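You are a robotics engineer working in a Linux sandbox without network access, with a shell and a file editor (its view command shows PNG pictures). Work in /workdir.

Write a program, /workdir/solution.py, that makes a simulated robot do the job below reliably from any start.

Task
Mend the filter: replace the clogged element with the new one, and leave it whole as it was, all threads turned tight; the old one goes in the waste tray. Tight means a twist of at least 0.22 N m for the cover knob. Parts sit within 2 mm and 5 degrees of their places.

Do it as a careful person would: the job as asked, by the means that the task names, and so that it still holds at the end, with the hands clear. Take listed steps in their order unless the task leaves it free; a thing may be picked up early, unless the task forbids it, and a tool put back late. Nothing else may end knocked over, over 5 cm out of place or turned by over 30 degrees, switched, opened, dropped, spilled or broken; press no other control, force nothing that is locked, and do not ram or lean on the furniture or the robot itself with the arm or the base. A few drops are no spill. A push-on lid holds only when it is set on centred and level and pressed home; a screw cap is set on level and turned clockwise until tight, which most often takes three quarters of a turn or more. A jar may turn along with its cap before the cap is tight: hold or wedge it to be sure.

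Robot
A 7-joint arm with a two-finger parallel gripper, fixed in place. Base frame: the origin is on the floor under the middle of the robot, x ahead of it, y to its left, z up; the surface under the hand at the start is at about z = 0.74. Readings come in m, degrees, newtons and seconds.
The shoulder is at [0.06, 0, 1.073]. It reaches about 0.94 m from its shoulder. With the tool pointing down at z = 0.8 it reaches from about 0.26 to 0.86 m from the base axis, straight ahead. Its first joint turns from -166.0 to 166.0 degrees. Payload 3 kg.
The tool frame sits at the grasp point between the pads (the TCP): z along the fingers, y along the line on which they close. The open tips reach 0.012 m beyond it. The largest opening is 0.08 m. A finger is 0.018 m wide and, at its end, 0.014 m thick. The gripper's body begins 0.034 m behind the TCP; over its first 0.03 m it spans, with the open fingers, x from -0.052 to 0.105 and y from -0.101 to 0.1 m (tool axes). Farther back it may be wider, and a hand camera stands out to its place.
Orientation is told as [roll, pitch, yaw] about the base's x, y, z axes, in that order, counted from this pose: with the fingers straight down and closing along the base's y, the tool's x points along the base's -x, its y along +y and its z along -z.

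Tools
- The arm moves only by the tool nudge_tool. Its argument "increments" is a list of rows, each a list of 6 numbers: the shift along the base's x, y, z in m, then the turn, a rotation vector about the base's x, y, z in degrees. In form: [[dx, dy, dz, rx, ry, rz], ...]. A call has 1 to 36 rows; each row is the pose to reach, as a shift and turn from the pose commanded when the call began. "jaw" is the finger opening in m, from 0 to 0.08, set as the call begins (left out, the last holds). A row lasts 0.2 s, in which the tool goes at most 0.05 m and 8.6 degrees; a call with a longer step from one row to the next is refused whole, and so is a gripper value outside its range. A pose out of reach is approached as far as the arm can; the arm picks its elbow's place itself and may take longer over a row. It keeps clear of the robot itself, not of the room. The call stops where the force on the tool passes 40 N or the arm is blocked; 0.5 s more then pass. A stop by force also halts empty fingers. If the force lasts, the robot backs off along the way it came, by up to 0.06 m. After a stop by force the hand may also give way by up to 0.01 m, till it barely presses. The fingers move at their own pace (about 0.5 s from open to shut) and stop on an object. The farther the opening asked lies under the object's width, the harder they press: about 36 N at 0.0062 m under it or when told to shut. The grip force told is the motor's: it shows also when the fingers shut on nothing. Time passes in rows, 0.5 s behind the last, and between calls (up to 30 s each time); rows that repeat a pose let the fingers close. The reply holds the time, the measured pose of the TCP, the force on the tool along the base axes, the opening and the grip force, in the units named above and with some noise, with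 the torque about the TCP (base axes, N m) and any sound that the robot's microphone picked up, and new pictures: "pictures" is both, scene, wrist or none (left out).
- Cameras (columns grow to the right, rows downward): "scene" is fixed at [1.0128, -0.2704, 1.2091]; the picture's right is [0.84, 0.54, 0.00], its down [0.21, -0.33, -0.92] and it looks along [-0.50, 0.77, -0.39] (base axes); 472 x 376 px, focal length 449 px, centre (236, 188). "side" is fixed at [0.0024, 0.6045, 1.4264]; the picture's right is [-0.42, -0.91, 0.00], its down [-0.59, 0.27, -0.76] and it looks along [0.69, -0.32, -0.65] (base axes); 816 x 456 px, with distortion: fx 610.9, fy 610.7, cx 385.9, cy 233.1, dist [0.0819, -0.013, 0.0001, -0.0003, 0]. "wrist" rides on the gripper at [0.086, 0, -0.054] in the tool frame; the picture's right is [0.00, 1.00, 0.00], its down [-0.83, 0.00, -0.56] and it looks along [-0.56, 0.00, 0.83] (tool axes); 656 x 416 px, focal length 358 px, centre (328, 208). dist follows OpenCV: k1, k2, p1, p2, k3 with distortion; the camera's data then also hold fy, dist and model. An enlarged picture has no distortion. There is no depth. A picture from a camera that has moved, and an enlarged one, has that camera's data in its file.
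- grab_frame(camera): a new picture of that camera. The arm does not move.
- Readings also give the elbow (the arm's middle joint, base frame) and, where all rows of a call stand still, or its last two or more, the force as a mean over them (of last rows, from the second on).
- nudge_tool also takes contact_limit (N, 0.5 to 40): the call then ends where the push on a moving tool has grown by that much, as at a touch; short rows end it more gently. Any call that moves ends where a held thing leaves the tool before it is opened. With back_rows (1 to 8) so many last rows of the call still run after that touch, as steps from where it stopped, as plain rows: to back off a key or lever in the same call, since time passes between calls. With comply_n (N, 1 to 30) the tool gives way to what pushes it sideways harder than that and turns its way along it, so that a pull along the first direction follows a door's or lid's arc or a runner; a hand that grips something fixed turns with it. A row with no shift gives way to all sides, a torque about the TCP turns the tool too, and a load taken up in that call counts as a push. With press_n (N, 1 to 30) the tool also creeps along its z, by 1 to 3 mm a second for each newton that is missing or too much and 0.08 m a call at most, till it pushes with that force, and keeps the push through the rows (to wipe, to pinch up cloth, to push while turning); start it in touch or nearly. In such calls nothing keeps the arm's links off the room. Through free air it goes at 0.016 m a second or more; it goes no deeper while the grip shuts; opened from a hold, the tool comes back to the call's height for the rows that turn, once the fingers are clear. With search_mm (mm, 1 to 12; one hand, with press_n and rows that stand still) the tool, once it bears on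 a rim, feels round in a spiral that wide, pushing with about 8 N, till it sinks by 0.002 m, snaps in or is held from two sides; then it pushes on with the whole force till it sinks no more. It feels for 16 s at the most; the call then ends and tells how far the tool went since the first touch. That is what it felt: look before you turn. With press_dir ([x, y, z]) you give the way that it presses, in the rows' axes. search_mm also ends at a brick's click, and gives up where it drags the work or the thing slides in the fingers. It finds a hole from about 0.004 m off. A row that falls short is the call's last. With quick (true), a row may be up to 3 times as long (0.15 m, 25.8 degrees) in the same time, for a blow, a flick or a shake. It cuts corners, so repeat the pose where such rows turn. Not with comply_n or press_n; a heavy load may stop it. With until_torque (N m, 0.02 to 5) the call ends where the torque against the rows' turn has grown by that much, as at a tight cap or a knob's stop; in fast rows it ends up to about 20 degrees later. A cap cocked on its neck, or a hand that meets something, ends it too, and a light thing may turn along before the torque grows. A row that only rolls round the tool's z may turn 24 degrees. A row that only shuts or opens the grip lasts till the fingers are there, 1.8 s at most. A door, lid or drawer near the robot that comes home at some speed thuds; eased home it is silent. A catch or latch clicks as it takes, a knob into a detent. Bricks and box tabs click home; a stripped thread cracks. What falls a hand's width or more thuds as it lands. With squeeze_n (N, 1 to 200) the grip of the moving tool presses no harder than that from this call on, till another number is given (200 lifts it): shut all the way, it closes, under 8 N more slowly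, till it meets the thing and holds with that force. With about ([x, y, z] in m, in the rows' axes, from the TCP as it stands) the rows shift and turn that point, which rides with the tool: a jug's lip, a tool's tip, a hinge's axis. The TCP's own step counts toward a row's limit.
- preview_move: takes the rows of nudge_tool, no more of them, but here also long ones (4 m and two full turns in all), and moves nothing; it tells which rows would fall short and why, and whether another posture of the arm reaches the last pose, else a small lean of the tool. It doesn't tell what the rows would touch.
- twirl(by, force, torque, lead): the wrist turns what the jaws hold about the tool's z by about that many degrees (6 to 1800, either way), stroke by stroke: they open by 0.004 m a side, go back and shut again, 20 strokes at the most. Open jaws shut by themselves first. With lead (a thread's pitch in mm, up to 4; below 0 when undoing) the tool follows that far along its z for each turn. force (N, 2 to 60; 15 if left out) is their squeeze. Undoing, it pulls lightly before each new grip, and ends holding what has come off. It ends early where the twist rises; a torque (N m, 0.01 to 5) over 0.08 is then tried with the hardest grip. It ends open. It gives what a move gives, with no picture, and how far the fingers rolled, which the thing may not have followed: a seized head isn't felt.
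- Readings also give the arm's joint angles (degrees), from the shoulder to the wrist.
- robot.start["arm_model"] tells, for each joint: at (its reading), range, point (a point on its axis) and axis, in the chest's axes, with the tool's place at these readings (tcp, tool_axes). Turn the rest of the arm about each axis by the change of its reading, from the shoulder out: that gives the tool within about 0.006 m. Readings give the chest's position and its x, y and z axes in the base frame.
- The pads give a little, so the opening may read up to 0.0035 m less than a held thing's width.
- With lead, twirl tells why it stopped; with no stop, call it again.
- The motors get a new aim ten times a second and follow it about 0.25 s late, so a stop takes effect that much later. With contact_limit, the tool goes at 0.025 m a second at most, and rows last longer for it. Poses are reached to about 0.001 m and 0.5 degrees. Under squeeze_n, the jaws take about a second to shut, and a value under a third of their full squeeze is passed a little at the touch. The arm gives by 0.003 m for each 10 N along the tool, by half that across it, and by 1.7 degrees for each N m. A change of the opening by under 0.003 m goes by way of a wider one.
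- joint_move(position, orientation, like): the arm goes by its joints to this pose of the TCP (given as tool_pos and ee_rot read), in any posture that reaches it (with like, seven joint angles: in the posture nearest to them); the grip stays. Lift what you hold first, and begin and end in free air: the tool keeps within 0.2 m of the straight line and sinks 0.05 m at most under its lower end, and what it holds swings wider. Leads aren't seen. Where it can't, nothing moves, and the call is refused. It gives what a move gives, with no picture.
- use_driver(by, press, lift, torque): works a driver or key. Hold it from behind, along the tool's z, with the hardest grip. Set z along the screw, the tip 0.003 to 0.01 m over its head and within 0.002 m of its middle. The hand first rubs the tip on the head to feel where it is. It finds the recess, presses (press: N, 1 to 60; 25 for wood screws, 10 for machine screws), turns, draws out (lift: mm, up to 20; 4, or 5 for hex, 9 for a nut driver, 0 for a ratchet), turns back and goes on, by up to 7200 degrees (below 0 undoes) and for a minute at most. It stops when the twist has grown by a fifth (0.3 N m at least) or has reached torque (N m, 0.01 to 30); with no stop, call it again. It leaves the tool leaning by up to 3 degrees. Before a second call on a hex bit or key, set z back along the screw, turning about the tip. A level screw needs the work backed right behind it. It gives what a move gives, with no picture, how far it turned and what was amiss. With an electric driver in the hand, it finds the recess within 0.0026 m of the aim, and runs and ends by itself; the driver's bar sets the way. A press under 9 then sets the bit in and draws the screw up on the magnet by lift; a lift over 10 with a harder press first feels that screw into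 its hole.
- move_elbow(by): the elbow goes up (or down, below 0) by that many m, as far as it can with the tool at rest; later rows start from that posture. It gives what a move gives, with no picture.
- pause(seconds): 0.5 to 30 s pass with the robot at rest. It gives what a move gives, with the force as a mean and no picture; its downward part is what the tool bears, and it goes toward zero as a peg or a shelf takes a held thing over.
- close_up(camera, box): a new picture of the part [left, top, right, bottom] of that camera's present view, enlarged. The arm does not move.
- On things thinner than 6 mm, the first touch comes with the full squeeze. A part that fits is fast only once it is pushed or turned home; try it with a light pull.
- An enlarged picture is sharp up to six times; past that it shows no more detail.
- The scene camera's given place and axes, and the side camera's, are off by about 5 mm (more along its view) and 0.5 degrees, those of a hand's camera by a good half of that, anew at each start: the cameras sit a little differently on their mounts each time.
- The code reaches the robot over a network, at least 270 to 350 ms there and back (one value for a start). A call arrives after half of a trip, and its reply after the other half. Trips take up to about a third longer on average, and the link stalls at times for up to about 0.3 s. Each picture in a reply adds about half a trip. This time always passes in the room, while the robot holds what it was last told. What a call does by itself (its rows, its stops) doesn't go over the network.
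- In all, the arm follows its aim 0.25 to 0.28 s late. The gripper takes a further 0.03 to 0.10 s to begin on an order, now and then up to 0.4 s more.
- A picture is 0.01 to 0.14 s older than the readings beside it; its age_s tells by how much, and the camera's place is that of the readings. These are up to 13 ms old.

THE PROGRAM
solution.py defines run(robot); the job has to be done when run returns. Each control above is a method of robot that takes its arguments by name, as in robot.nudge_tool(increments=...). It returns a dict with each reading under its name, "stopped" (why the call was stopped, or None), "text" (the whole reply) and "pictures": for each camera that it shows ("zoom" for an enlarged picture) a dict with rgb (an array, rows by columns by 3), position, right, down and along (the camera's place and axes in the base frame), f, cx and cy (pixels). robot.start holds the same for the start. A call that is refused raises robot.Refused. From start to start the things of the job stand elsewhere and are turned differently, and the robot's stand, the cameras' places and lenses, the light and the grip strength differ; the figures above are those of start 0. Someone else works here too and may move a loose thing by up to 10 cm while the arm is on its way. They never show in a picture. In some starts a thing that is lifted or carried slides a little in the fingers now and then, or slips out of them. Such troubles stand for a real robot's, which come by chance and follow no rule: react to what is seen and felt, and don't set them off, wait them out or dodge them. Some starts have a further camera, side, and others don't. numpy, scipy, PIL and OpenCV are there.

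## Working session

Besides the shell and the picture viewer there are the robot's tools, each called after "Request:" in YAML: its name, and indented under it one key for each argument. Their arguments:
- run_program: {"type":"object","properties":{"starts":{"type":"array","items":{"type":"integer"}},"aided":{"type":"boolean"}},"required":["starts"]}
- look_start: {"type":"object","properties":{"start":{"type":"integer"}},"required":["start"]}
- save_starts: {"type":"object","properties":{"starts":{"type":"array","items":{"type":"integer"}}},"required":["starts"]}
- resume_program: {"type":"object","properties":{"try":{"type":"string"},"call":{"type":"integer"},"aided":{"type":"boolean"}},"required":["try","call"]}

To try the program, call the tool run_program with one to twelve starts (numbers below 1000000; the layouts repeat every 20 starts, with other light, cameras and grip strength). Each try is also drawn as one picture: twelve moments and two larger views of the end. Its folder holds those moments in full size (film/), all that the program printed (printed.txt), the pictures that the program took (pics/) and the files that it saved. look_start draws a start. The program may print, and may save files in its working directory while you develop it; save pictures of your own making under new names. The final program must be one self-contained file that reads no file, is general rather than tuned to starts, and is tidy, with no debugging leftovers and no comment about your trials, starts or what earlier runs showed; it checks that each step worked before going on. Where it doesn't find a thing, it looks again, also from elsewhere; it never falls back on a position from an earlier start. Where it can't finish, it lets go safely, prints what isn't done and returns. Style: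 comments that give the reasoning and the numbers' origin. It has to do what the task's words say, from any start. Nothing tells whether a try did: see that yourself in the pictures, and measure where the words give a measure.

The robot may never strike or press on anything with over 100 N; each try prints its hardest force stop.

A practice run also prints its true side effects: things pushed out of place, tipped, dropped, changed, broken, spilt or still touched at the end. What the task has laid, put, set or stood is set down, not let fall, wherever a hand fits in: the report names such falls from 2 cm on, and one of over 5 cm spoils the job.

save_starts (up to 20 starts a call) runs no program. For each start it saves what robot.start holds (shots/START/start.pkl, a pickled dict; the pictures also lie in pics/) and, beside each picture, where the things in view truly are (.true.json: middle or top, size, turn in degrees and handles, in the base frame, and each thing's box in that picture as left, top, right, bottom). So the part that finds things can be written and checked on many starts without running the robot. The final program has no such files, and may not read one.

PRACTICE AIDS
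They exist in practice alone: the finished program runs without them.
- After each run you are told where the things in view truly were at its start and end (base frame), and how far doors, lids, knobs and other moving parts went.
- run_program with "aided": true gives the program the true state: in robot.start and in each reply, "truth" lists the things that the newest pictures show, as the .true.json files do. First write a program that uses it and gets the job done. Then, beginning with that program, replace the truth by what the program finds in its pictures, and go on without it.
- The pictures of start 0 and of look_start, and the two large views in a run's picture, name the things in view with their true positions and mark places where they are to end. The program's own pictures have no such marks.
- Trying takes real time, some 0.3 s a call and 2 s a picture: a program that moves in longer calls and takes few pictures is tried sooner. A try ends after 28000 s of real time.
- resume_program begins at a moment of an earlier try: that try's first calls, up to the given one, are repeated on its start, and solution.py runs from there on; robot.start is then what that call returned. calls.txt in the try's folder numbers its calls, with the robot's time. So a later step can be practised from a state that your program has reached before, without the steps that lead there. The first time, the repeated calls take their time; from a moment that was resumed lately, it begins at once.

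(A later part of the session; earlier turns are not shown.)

```bash
cd /workdir && awk '/> fit cover/{p=1} p' runs/014_start17/log.txt | cut -c1-190 | sed 's/np.float64//g' | head -230
```

```text
> fit cover #237 wall 543
   #238 nudge 5  506.8 [363.6, 422.0, 888.3] [-0.2, 0.1, 44.7] F [0.0, 0.0, 1.3] w 0.0605  
  near 65 cover [360.5, 420.1, 769.3] tilt 90.0@-45 q 0.77 moved [-0.2, -0.2, 0.3] err [0.5, 0.1, -0.7] tilt 90
> take cover [360.5, 420.1, 769.3] tilt 90.0@-45 #239 wall 546
> grasp cover [360.5, 420.1, 769.3] tilt 90.0@-45 #239 wall 546
> plan_grip cover [360.5, 420.1, 769.3] tilt 90.0@-45 #239 wall 546
< plan_grip ((-45.9160673537753), 55, 0.08)
   #241 nudge 3 {'jaw': 0.08} 509.6 [363.7, 422.1, 889.3] [-0.2, 0.1, 44.7] F [0.6, -0.5, -0.7] w 0.0798  
   #242 nudge 17  513.8 [359.5, 418.2, 891.8] [0.3, 55.1, -45.6] F [0.3, 0.1, 0.2] w 0.0798  
   #243 nudge 19 {'contact_limit': 4} 518.5 [360.1, 420.3, 799.7] [0.4, 55.1, -45.5] F [0.1, 0.1, -1.4] w 0.0798  
   #244 nudge 4 {'contact_limit': 4} 520.1 [359.6, 420.8, 781.5] [0.4, 55.1, -45.5] F [1.1, -0.5, 0.1] w 0.0798  
   #245 nudge 3 {'contact_limit': 4} 521.6 [361.1, 419.7, 769.0] [0.4, 55.1, -45.4] F [-0.3, 0.8, 0.1] w 0.0798  
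  near 66 cover [360.6, 420.1, 769.9] tilt 89.9@-46 q 0.75 moved [0.2, -0.0, 0.6] err [0.6, 0.1, -0.1] tilt 90
   #247 nudge 5 {'jaw': 0, 'squeeze_n': 30} 524.4 [361.0, 420.2, 769.2] [0.4, 55.1, -45.4] F [-0.7, 0.3, -0.1] w 0.0582  
  near 67 cover [361.4, 420.4, 769.6] tilt 88.5@-46 q 0.58 moved [0.8, 0.3, -0.3] err [0.4, 0.4, 0.6] tilt 90
< grasp True
   #249 nudge 8 {'contact_limit': 12} 529.0 [360.8, 419.8, 835.4] [0.5, 55.0, -45.3] F [0.1, -0.1, 0.2] w 0.0 stopped in row 6: the held thing left the tool; the commanded pose is now the me
   #250 nudge 3 {'jaw': 0.08} 530.8 [360.8, 419.7, 835.4] [0.5, 55.0, -45.3] F [0.0, 0.0, 0.4] w 0.08  
> search cover [361.2, 420.0, 835.8] #250 wall 567
   #251 nudge 4  532.4 [359.6, 419.9, 887.9] [0.5, 54.9, -45.4] F [-0.5, 0.0, 0.7] w 0.08  
   #252 nudge 17  537.4 [315.1, 373.1, 966.9] [-0.2, 0.0, 44.7] F [-0.7, -0.2, -0.4] w 0.08  
> guesses cover  0.7  #253 wall 573
< guesses ['[383.8, 403.4, 758.6] tilt 178.6@-106', '[387.3, 405.8, 763.9] tilt 2.1@-168', '[385.0, 404.3, 767.2] tilt 101.0@26']
> confirm cover   #253 wall 576
   #254 nudge 8  543.8 [385.4, 404.8, 888.7] [0.3, -0.1, 94.7] F [0.0, 0.8, 0.1] w 0.08  
  near 68 cover [381.3, 402.1, 762.4] tilt 179.8@-125 q 0.77 moved [-2.5, -1.3, 3.8] err [0.3, 0.1, -1.6] tilt 180
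  near 69 cover [381.7, 397.0, 773.5] tilt 14.3@-82 q 0.59 moved [-5.6, -8.8, 9.6] err [0.7, -5.0, 9.5] tilt 180
  near 70 cover None q 0.00 moved None 
  near 71 cover None q 0.00 moved None 
< confirm [381.3, 402.2, 762.4] tilt 178.1@-91
< search [381.3, 402.2, 762.4] tilt 178.1@-91
> fit cover #255 wall 581
   #256 nudge 8  548.3 [382.6, 402.9, 890.7] [0.2, -0.1, 44.5] F [-0.3, -0.8, -0.2] w 0.08  
  near 72 cover [381.5, 402.3, 762.3] tilt 179.7@-117 q 0.78 moved [0.2, 0.1, -0.1] err [0.5, 0.3, -1.7] tilt 180
> take cover [381.5, 402.3, 762.3] tilt 179.7@-117 #257 wall 584
> grasp cover [381.5, 402.3, 762.3] tilt 179.7@-117 #257 wall 584
> plan_grip cover [381.5, 402.3, 762.3] tilt 179.7@-117 #257 wall 584
< plan_grip ((44.24554443359375), -33, 0.08)
   #259 nudge 6  551.8 [379.0, 399.8, 890.1] [-0.1, -33.1, 44.6] F [-0.5, 0.1, 0.1] w 0.08  
   #260 nudge 19 {'contact_limit': 4} 556.4 [377.7, 398.7, 798.3] [-0.2, -33.0, 44.7] F [0.2, 0.6, 0.4] w 0.08  
   #261 nudge 4 {'contact_limit': 4} 558.0 [377.9, 399.3, 781.0] [-0.1, -33.0, 44.7] F [0.0, -0.3, -0.2] w 0.08  
   #262 nudge 3 {'contact_limit': 4} 559.5 [378.7, 399.4, 767.9] [-0.2, -33.0, 44.7] F [0.8, -0.6, 0.4] w 0.08  
  near 73 cover [381.3, 401.8, 763.8] tilt 179.9@166 q 0.87 moved [-0.2, -0.5, 1.5] err [0.3, -0.2, -0.2] tilt 180
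   #264 nudge 1 {'contact_limit': 4} 561.4 [378.6, 399.2, 769.6] [-0.1, -33.0, 44.6] F [0.3, 0.3, -0.1] w 0.08  
   #265 nudge 5 {'jaw': 0, 'squeeze_n': 30} 563.4 [378.7, 399.2, 769.5] [-0.1, -33.0, 44.6] F [0.4, -0.3, 0.4] w 0.0587  
  near 74 cover [381.6, 402.0, 763.8] tilt 179.8@178 q 0.88 moved [0.2, 0.2, 0.0] err [0.6, 0.0, -0.2] tilt 180
< grasp True
   #267 nudge 8 {'contact_limit': 12} 569.6 [377.6, 399.5, 882.9] [-0.2, -33.0, 44.7] F [1.3, 0.2, -1.1] w 0.0587  
  near 75 cover [380.5, 402.0, 876.9] tilt 179.8@-170 q 0.83 moved [0.0, -0.3, -0.3] err [0.5, 0.0, -0.1] tilt 180
> set_down [363.4, 422.9, 739.6] 134.2 55.0 #269 wall 604
   #270 nudge 2  572.0 [378.7, 398.9, 897.9] [-0.1, -33.0, 44.6] F [1.0, 0.2, -1.4] w 0.0587  
   #271 nudge 20  576.8 [360.4, 427.5, 899.7] [0.4, 54.9, 134.6] F [0.7, 0.4, -1.5] w 0.0587  
  near 76 cover [363.5, 424.2, 896.1] tilt 91.9@-45 q 0.89 moved [-1.1, 0.8, 0.4] err [0.5, 0.2, 0.1] tilt 92
   #273 nudge 23 {'contact_limit': 4} 583.0 [359.5, 427.6, 788.8] [0.4, 55.0, 134.7] F [0.4, 0.0, -1.5] w 0.0587  
  near 77 cover [363.5, 424.2, 785.4] tilt 92.0@-45 q 0.93 moved [0.8, -0.1, 0.2] err [0.5, 0.2, 0.4] tilt 92
   #275 nudge 11 {'contact_limit': 4} 586.8 [360.6, 427.3, 773.8] [0.4, 55.0, 134.7] F [1.2, 0.2, -0.6] w 0.0587 stopped in row 11: the force on the tool changed by as much as was asked; the
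  near 78 cover [364.4, 424.1, 770.1] tilt 91.9@-45 q 0.92 moved [-0.1, 0.2, -0.3] err [0.4, 1.1, 0.1] tilt 92
   #277 nudge 3 {'jaw': 0.08} 589.2 [360.3, 427.4, 773.8] [0.3, 55.0, 134.7] F [0.1, 0.4, -0.9] w 0.0799  
< set_down True
< take False
< fit False
> fit cover #277 wall 628
   #278 nudge 8  591.6 [359.9, 427.1, 889.7] [0.4, 55.0, 134.8] F [0.5, 0.2, -0.2] w 0.0799  
   #279 nudge 17  595.9 [365.1, 424.5, 888.7] [0.3, 0.1, 44.3] F [0.3, 0.5, 0.2] w 0.0799  
  near 79 cover [362.4, 424.4, 769.7] tilt 90.0@-45 q 0.77 moved [-2.0, 0.3, -0.4] err [0.4, 0.4, -0.3] tilt 90
> take cover [362.4, 424.4, 769.7] tilt 90.0@-45 #280 wall 633
> grasp cover [362.4, 424.4, 769.7] tilt 90.0@-45 #280 wall 633
> plan_grip cover [362.4, 424.4, 769.7] tilt 90.0@-45 #280 wall 633
< plan_grip ((-45.742878493861305), 0, 0.08)
   #282 nudge 14  600.7 [361.8, 424.3, 889.3] [0.0, 0.1, -45.6] F [-0.1, -0.5, -0.4] w 0.0799  
   #283 nudge 18 {'contact_limit': 4} 605.1 [362.2, 424.8, 800.3] [0.0, 0.0, -45.4] F [0.7, 0.2, 0.4] w 0.0799  
   #284 nudge 4 {'contact_limit': 4} 606.8 [362.4, 424.2, 783.2] [0.0, 0.0, -45.4] F [0.1, 0.3, 0.8] w 0.0799  
   #285 nudge 3 {'contact_limit': 4} 608.2 [362.6, 424.9, 771.0] [0.0, 0.0, -45.4] F [-0.7, 0.2, 0.0] w 0.0799  
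  near 80 cover [362.5, 424.9, 770.0] tilt 89.4@-45 q 0.89 moved [0.1, 0.5, 0.4] err [0.5, 0.9, 0.0] tilt 90
   #287 nudge 5 {'jaw': 0, 'squeeze_n': 30} 611.0 [362.7, 425.0, 771.2] [0.0, 0.0, -45.4] F [-0.6, 0.1, -0.2] w 0.0584  
  near 81 cover [363.1, 425.4, 769.7] tilt 89.3@-45 q 0.83 moved [0.5, 0.5, -0.3] err [0.1, 0.4, -0.3] tilt 90
< grasp True
   #289 nudge 8 {'contact_limit': 12} 617.2 [362.0, 425.6, 884.7] [0.0, 0.0, -45.4] F [0.5, -1.1, -1.1] w 0.0584  
  near 82 cover [362.1, 426.1, 882.9] tilt 89.4@-45 q 0.85 moved [-0.3, 0.1, -0.3] err [0.1, 1.1, -0.1] tilt 90
> set_down [363.4, 422.9, 739.6] 44.2 0.6 #291 wall 653
   #292 nudge 14  622.2 [363.8, 422.2, 885.3] [0.1, 0.6, 44.2] F [0.0, -0.7, -0.2] w 0.0584  
  near 83 cover [363.4, 422.7, 883.5] tilt 89.9@43 q 0.76 moved [0.2, 0.4, -0.0] err [0.4, -0.3, 0.5] tilt 91
   #294 nudge 20 {'contact_limit': 4} 627.9 [363.9, 422.7, 787.4] [0.1, 0.6, 44.8] F [0.0, -1.0, -0.6] w 0.0584  
  near 84 cover [364.6, 422.9, 785.9] tilt 90.0@44 q 0.90 moved [1.1, -0.3, 0.3] err [0.6, -0.1, -0.1] tilt 91
   #296 nudge 11 {'contact_limit': 4} 631.7 [365.1, 423.2, 771.4] [0.1, 0.6, 44.7] F [-0.3, -1.0, 0.7] w 0.0584 stopped in row 11: the force on the tool changed by as much as was asked; the 
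  near 85 cover [365.4, 423.7, 769.8] tilt 90.0@44 q 0.86 moved [-0.3, 0.3, -0.2] err [0.4, 0.7, -0.2] tilt 91
   #298 nudge 3 {'jaw': 0.08} 634.2 [364.0, 422.3, 771.4] [0.1, 0.6, 44.7] F [-0.5, 0.4, 0.0] w 0.0797  
< set_down True
< take False
< fit False
> fit cover #298 wall 674
   #299 nudge 8  636.6 [364.8, 422.1, 890.4] [0.1, 0.6, 44.7] F [-1.0, 0.0, -0.4] w 0.0797  
   #300 nudge 1  637.7 [365.5, 424.2, 890.5] [0.1, -0.1, 44.7] F [0.0, 1.0, 0.2] w 0.0797  
  near 86 cover [367.3, 420.1, 769.1] tilt 90.3@44 q 0.85 moved [1.9, -3.6, -0.6] err [0.3, 0.1, -0.9] tilt 90
> take cover [367.3, 420.1, 769.1] tilt 90.3@44 #301 wall 678
> grasp cover [367.3, 420.1, 769.1] tilt 90.3@44 #301 wall 678
> plan_grip cover [367.3, 420.1, 769.1] tilt 90.3@44 #301 wall 678
< plan_grip ((44.48295742526348), 0, 0.08)
   #303 nudge 1  639.9 [367.4, 419.7, 889.5] [0.1, -0.2, 44.7] F [0.4, -0.3, -0.9] w 0.0797  
   #304 nudge 18 {'contact_limit': 4} 644.3 [367.1, 420.5, 798.8] [0.0, -0.1, 44.7] F [-0.8, -0.5, 0.3] w 0.0797  
   #305 nudge 4 {'contact_limit': 4} 646.0 [368.5, 419.8, 782.2] [0.1, -0.1, 44.7] F [-0.3, 0.0, -0.6] w 0.0797  
   #306 nudge 3 {'contact_limit': 4} 647.4 [367.4, 419.5, 770.1] [0.0, -0.1, 44.7] F [0.9, -0.3, -1.4] w 0.0797  
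  near 87 cover [367.6, 420.0, 770.2] tilt 89.5@44 q 0.87 moved [0.3, -0.1, 1.1] err [0.6, -0.0, 0.2] tilt 90
   #308 nudge 5 {'jaw': 0, 'squeeze_n': 30} 650.3 [367.5, 419.5, 770.2] [0.1, -0.1, 44.7] F [-0.2, -0.4, -0.4] w 0.0588  
  near 88 cover [368.0, 419.8, 770.1] tilt 89.6@44 q 0.87 moved [0.4, -0.2, -0.1] err [1.0, -0.2, 0.1] tilt 90
< grasp True
   #310 nudge 8 {'contact_limit': 12} 656.5 [366.8, 420.3, 883.7] [0.1, -0.1, 44.7] F [-0.5, -0.6, -1.0] w 0.0588  
  near 89 cover [367.0, 420.5, 883.2] tilt 89.5@44 q 0.81 moved [-0.3, -0.0, -0.4] err [0.0, 0.5, 0.2] tilt 90
> set_down [363.4, 422.9, 739.6] 44.2 0.4 #312 wall 694
   #313 nudge 1  658.8 [362.4, 422.9, 884.2] [0.1, 0.6, 44.7] F [0.0, -0.8, -1.1] w 0.0588  
  near 90 cover [362.5, 422.8, 884.1] tilt 90.2@44 q 0.78 moved [-0.1, -0.3, 0.4] err [-0.5, -0.2, 0.1] tilt 91
   #315 nudge 20 {'contact_limit': 4} 664.4 [362.6, 424.3, 784.8] [0.1, 0.6, 44.7] F [0.1, -0.2, -1.1] w 0.0588  
  near 91 cover [363.0, 424.5, 784.2] tilt 90.4@44 q 0.88 moved [0.3, 0.2, -0.4] err [-0.0, 0.5, 0.2] tilt 91
   #317 nudge 10 {'contact_limit': 4} 668.0 [363.2, 422.5, 770.3] [0.1, 0.6, 44.7] F [0.1, -0.4, -0.6] w 0.0588 stopped in row 10: the force on the tool changed by as much as was asked; the 
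  near 92 cover [363.5, 422.8, 770.0] tilt 90.2@44 q 0.89 moved [-0.0, 0.1, 0.3] err [0.5, 0.8, 0.0] tilt 91
   #319 nudge 3 {'jaw': 0.08} 670.5 [363.4, 423.5, 770.2] [0.1, 0.6, 44.7] F [-0.5, 0.3, 0.4] w 0.08  
< set_down True
< take False
< fit False
> fit cover #319 wall 709
   #320 nudge 8  672.9 [362.7, 422.1, 889.8] [0.2, 0.4, 44.6] F [0.6, 0.2, 0.1] w 0.08  
   #321 nudge 1  674.0 [364.2, 423.8, 890.0] [0.1, -0.3, 44.6] F [0.8, -0.3, 0.6] w 0.08  
  near 93 cover [356.8, 429.2, 769.3] tilt 90.3@44 q 0.87 moved [-6.8, 6.4, -0.7] err [-0.2, 0.2, -0.7] tilt 90
> take cover [356.8, 429.2, 769.3] tilt 90.3@44 #322 wall 712
> grasp cover [356.8, 429.2, 769.3] tilt 90.3@44 #322 wall 712
> plan_grip cover [356.8, 429.2, 769.3] tilt 90.3@44 #322 wall 712
< plan_grip ((44.76018212274861), 0, 0.08)
   #324 nudge 1  676.3 [355.9, 428.9, 889.9] [0.1, -0.3, 45.1] F [0.3, -1.0, 0.5] w 0.08  
   #325 nudge 18 {'contact_limit': 4} 680.7 [356.8, 429.9, 799.1] [0.1, -0.3, 45.1] F [0.2, 0.6, 0.6] w 0.08  
   #326 nudge 4 {'contact_limit': 4} 682.3 [357.0, 428.8, 781.7] [0.1, -0.3, 45.1] F [0.2, -0.2, 0.2] w 0.08  
   #327 nudge 3 {'contact_limit': 4} 683.8 [357.3, 429.3, 770.9] [0.1, -0.3, 45.1] F [0.0, -0.3, -0.4] w 0.08  
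  near 94 cover [356.9, 429.2, 770.0] tilt 89.5@45 q 0.88 moved [0.1, -0.0, 0.7] err [-0.1, 0.2, -0.0] tilt 90
   #329 nudge 5 {'jaw': 0, 'squeeze_n': 30} 686.7 [357.3, 429.3, 771.1] [0.1, -0.3, 45.1] F [-0.2, 0.9, -0.6] w 0.0586  
  near 95 cover [356.9, 429.2, 769.9] tilt 89.5@44 q 0.87 moved [0.0, -0.0, -0.1] err [-0.1, 0.2, -0.1] tilt 90
< grasp True
   #331 nudge 8 {'contact_limit': 12} 692.9 [356.7, 429.9, 885.0] [0.1, -0.3, 45.1] F [-0.2, 0.2, -1.7] w 0.0586  
  near 96 cover [359.0, 432.5, 880.9] tilt 90.0@44 q 0.73 moved [2.6, 2.7, -2.9] err [3.0, 3.5, -2.1] tilt 90
> set_down [363.4, 422.9, 739.6] 44.2 -0.3 #333 wall 726
   #334 nudge 1  695.1 [357.0, 429.8, 887.6] [0.1, -0.3, 45.1] F [-0.3, 0.2, -1.3] w 0.0586  
   #335 nudge 1  696.1 [361.7, 420.2, 888.1] [0.1, -0.3, 44.6] F [0.2, 0.5, -1.4] w 0.0586  
  near 97 cover [361.5, 420.0, 886.4] tilt 89.5@44 q 0.76 moved [-2.5, -2.8, 2.4] err [0.5, -0.0, 0.4] tilt 90
   #337 nudge 21 {'contact_limit': 4} 702.0 [359.6, 420.0, 786.5] [0.1, -0.2, 44.6] F [-0.2, 1.3, -0.3] w 0.0586  
  near 98 cover [360.0, 419.8, 784.4] tilt 89.5@44 q 0.89 moved [0.6, -0.0, -0.4] err [-0.0, 0.8, 0.4] tilt 90
   #339 nudge 10 {'contact_limit': 4} 705.7 [361.0, 420.7, 771.0] [0.1, -0.3, 44.6] F [-0.9, -0.5, 1.0] w 0.0586 stopped in row 10: the force on the tool changed by as much as was asked; the
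  near 99 cover [361.4, 420.8, 768.6] tilt 89.9@45 q 0.77 moved [-0.0, 0.3, -0.3] err [0.4, 0.8, -1.4] tilt 90
   #341 nudge 3 {'jaw': 0.08} 708.2 [361.1, 419.7, 771.3] [0.1, -0.3, 44.6] F [-0.2, 0.1, 0.6] w 0.0797  
< set_down True
< take False
< fit False
> fit cover #341 wall 744
   #342 nudge 8  710.6 [360.8, 420.2, 889.9] [0.1, -0.3, 44.6] F [0.2, 0.6, -0.6] w 0.0797  
   #343 nudge 1  711.7 [363.2, 421.1, 889.7] [0.1, -0.2, 44.6] F [-0.4, -0.9, 0.1] w 0.0797  
  near 100 cover [360.7, 420.2, 769.4] tilt 90.3@44 q 0.86 moved [-0.6, -0.6, 0.8] err [-0.3, 0.2, -0.6] tilt 90
> take cover [360.7, 420.2, 769.4] tilt 90.3@44 #344 wall 748
> grasp cover [360.7, 420.2, 769.4] tilt 90.3@44 #344 wall 748
> plan_grip cover [360.7, 420.2, 769.4] tilt 90.3@44 #344 wall 748
< plan_grip ((44.41218050193616), 0, 0.08)
   #346 nudge 1  714.0 [360.4, 419.9, 889.3] [0.1, -0.3, 44.6] F [-0.4, 0.4, 0.0] w 0.0797  
   #347 nudge 18 {'contact_limit': 4} 718.4 [360.7, 420.3, 800.9] [0.1, -0.2, 44.6] F [-0.4, -0.6, 0.5] w 0.0797  
   #348 nudge 4 {'contact_limit': 4} 720.1 [360.5, 420.0, 782.3] [0.1, -0.3, 44.6] F [0.3, -0.2, -0.3] w 0.0797  
   #349 nudge 3 {'contact_limit': 4} 721.5 [361.3, 419.9, 770.8] [0.1, -0.3, 44.6] F [0.2, 0.1, 0.8] w 0.0797  
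  near 101 cover [361.1, 420.3, 769.9] tilt 89.5@44 q 0.88 moved [0.4, 0.1, 0.5] err [0.1, 0.3, -0.1] tilt 90
   #351 nudge 5 {'jaw': 0, 'squeeze_n': 30} 724.5 [360.9, 420.0, 769.8] [0.1, -0.3, 44.6] F [0.1, 0.4, -0.2] w 0.0589  
  near 102 cover [361.2, 420.1, 769.7] tilt 89.5@44 q 0.88 moved [0.1, -0.2, -0.2] err [0.2, 0.1, -0.3] tilt 90
< grasp True
   #353 nudge 8 {'contact_limit': 12} 730.7 [360.4, 420.5, 883.1] [0.1, -0.2, 44.6] F [-0.5, 0.0, -1.2] w 0.0589  
  near 103 cover [360.6, 420.4, 883.2] tilt 89.4@44 q 0.81 moved [-0.1, -0.2, 0.1] err [0.6, 0.4, 0.2] tilt 90
> set_down [363.4, 422.9, 739.6] 44.2 0.4 #355 wall 770
   #356 nudge 1  733.0 [363.2, 423.6, 884.1] [0.1, 0.5, 44.6] F [0.3, -0.6, -0.5] w 0.0589  
  near 104 cover [363.3, 423.7, 884.3] tilt 90.1@44 q 0.78 moved [-0.1, 0.2, 0.1] err [0.3, -0.3, 0.3] tilt 91
   #358 nudge 20 {'contact_limit': 4} 738.6 [362.7, 424.1, 785.2] [0.1, 0.4, 44.5] F [1.6, 0.8, -1.3] w 0.0589  
  near 105 cover [363.0, 424.1, 785.0] tilt 90.4@44 q 0.89 moved [0.2, -0.1, -0.4] err [-0.0, 0.1, -0.0] tilt 91
   #360 nudge 11 {'contact_limit': 4} 742.2 [364.0, 423.9, 769.8] [0.1, 0.4, 44.6] F [0.5, 0.2, 0.1] w 0.0589 stopped in row 10: the force on the tool changed by as much as was asked; the co
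  near 106 cover [364.1, 423.9, 769.9] tilt 90.2@44 q 0.87 moved [-0.2, -0.0, 0.3] err [0.1, -0.1, -0.1] tilt 91
   #362 nudge 3 {'jaw': 0.08} 744.6 [364.0, 423.9, 769.8] [0.1, 0.4, 44.6] F [-0.6, 0.9, -0.3] w 0.0797  
< set_down True
< take False
< fit False
> fit cover #362 wall 786
   #363 nudge 8  747.1 [363.1, 422.5, 888.6] [0.1, 0.4, 44.6] F [0.8, -1.0, -0.1] w 0.0797  
   #364 nudge 1  748.1 [365.5, 424.5, 888.7] [0.1, -0.3, 44.6] F [0.0, -0.4, 0.1] w 0.0797  
  near 107 cover [363.0, 423.8, 769.1] tilt 90.3@44 q 0.87 moved [-1.1, -0.1, -0.9] err [0.0, 0.8, -0.9] tilt 90
> take cover [363.0, 423.8, 769.1] tilt 90.3@44 #365 wall 791
> grasp cover [363.0, 423.8, 769.1] tilt 90.3@44 #365 wall 791
> plan_grip cover [363.0, 423.8, 769.1] tilt 90.3@44 #365 wall 791
< plan_grip ((44.32068334187822), 0, 0.08)
   #367 nudge 1  750.3 [362.9, 423.7, 889.8] [0.1, -0.3, 44.6] F [-0.2, -0.1, 0.5] w 0.0797  
   #368 nudge 18 {'contact_limit': 4} 754.8 [362.2, 423.7, 801.3] [0.1, -0.3, 44.6] F [-0.1, 1.1, 0.3] w 0.0797  
   #369 nudge 4 {'contact_limit': 4} 756.4 [363.2, 423.7, 783.1] [0.1, -0.3, 44.6] F [0.5, -0.4, -0.8] w 0.0797  
   #370 nudge 3 {'contact_limit': 4} 757.9 [363.7, 424.0, 771.2] [0.1, -0.3, 44.5] F [0.3, -0.9, -0.6] w 0.0797  
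  near 108 cover [363.9, 423.8, 769.5] tilt 89.3@43 q 0.78 moved [0.8, 0.0, 0.4] err [0.9, 0.8, -0.5] tilt 90
   #372 nudge 5 {'jaw': 0, 'squeeze_n': 30} 760.7 [363.7, 423.9, 770.9] [0.1, -0.3, 44.5] F [1.0, -0.3, -0.5] w 0.0588  
  near 109 cover [363.5, 423.8, 769.9] tilt 89.5@44 q 0.89 moved [-0.4, 0.0, 0.5] err [0.5, 0.8, -0.1] tilt 90
< grasp True
   #374 nudge 8 {'contact_limit': 12} 766.9 [363.0, 424.0, 884.9] [0.1, -0.3, 44.6] F [-0.1, -0.2, -0.5] w 0.0588  
  near 110 cover [362.7, 423.8, 883.9] tilt 89.3@44 q 0.75 moved [-0.1, -0.2, -0.0] err [-0.3, 0.8, -0.1] tilt 90
> set_down [363.4, 422.9, 739.6] 44.2 0.4 #376 wall 816
   #377 nudge 1  769.1 [363.0, 422.9, 885.4] [0.1, 0.5, 44.5] F [0.9, 0.1, -2.0] w 0.0588  
  near 111 cover [362.7, 422.5, 884.6] tilt 90.1@44 q 0.75 moved [-0.0, -0.1, 0.2] err [0.7, 0.5, 0.6] tilt 91
   #379 nudge 20 {'contact_limit': 4} 774.6 [365.9, 425.8, 805.6] [0.1, -0.1, 44.7] F [0.9, -0.1, 13.3] w 0.0319 stopped in row 19: the force on the tool changed by as much as was asked; the
  near 112 cover None q 0.00 moved None 
  near 113 cover None q 0.00 moved None 
  near 114 cover None q 0.00 moved None 
  near 115 cover None q 0.00 moved None 
   #382 nudge 20 {'contact_limit': 4} 780.3 [366.0, 426.6, 795.4] [0.0, 0.3, 44.6] F [-0.2, -0.9, 0.5] w 0.0 stopped in row 9: the force on the tool changed by as much as was asked; the comm
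   #383 nudge 3 {'jaw': 0.08} 782.1 [366.3, 426.7, 795.8] [-0.1, 0.2, 44.6] F [0.2, -0.4, 2.7] w 0.0797  
> search cover [365.7, 426.2, 794.6] #383 wall 834
   #384 nudge 7  784.4 [366.1, 425.9, 889.9] [0.1, 0.2, 44.6] F [1.1, -0.7, 0.2] w 0.0797  
   #385 nudge 4  786.0 [320.0, 381.8, 964.8] [0.2, -0.3, 44.6] F [0.1, -0.7, 0.2] w 0.0797  
> guesses cover  0.7  #386 wall 839
< guesses ['[384.8, 372.7, 768.5] tilt 90.2@47']
> confirm cover   #386 wall 842
   #387 nudge 8  792.6 [384.7, 373.8, 890.7] [0.2, 0.0, 94.5] F [0.4, 0.5, 0.0] w 0.0797  
  near 116 cover [384.3, 372.5, 769.0] tilt 90.5@48 q 0.73 moved [-0.5, -0.2, 0.4] err [0.3, 0.5, -1.0] tilt 90
  near 117 cover None q 0.00 moved None 
< confirm [384.3, 372.5, 769.1] tilt 90.4@47
< search [384.3, 372.5, 769.1] tilt 90.4@47
> fit cover #388 wall 848
   #389 nudge 8  796.4 [385.8, 373.5, 889.2] [0.2, 0.0, 44.5] F [0.6, -0.7, -0.6] w 0.0797  
  near 118 cover [384.3, 373.0, 768.8] tilt 90.3@47 q 0.86 moved [-0.1, 0.5, -0.3] err [0.3, 1.0, -1.2] tilt 90
> take cover [384.3, 373.0, 768.8] tilt 90.3@47 #390 wall 851
> grasp cover [384.3, 373.0, 768.8] tilt 90.3@47 #390 wall 851
> plan_grip cover [384.3, 373.0, 768.8] tilt 90.3@47 #390 wall 851
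< plan_grip ((47.6049132901801), -33, (0.068))
   #392 nudge 3 {'jaw': (0.068)} 799.2 [386.1, 373.2, 889.3] [0.2, 0.0, 44.6] F [0.5, -0.2, -0.4] w 0.0679  
   #393 nudge 6  801.5 [380.8, 369.1, 890.7] [0.0, -33.0, 47.9] F [0.4, 0.0, -0.1] w 0.0679  
   #394 nudge 17 {'contact_limit': 4} 805.7 [381.2, 370.5, 806.4] [-0.2, -33.0, 47.9] F [0.0, 0.1, 0.2] w 0.0679  
   #395 nudge 4 {'contact_limit': 4} 807.0 [382.3, 370.6, 804.2] [-0.2, -33.0, 47.8] F [0.5, 0.1, -0.3] w 0.0679  ['out of reach, approached as far as the arm can: row 2 (row 2: joint 6 at i
< grasp False
< take False
```

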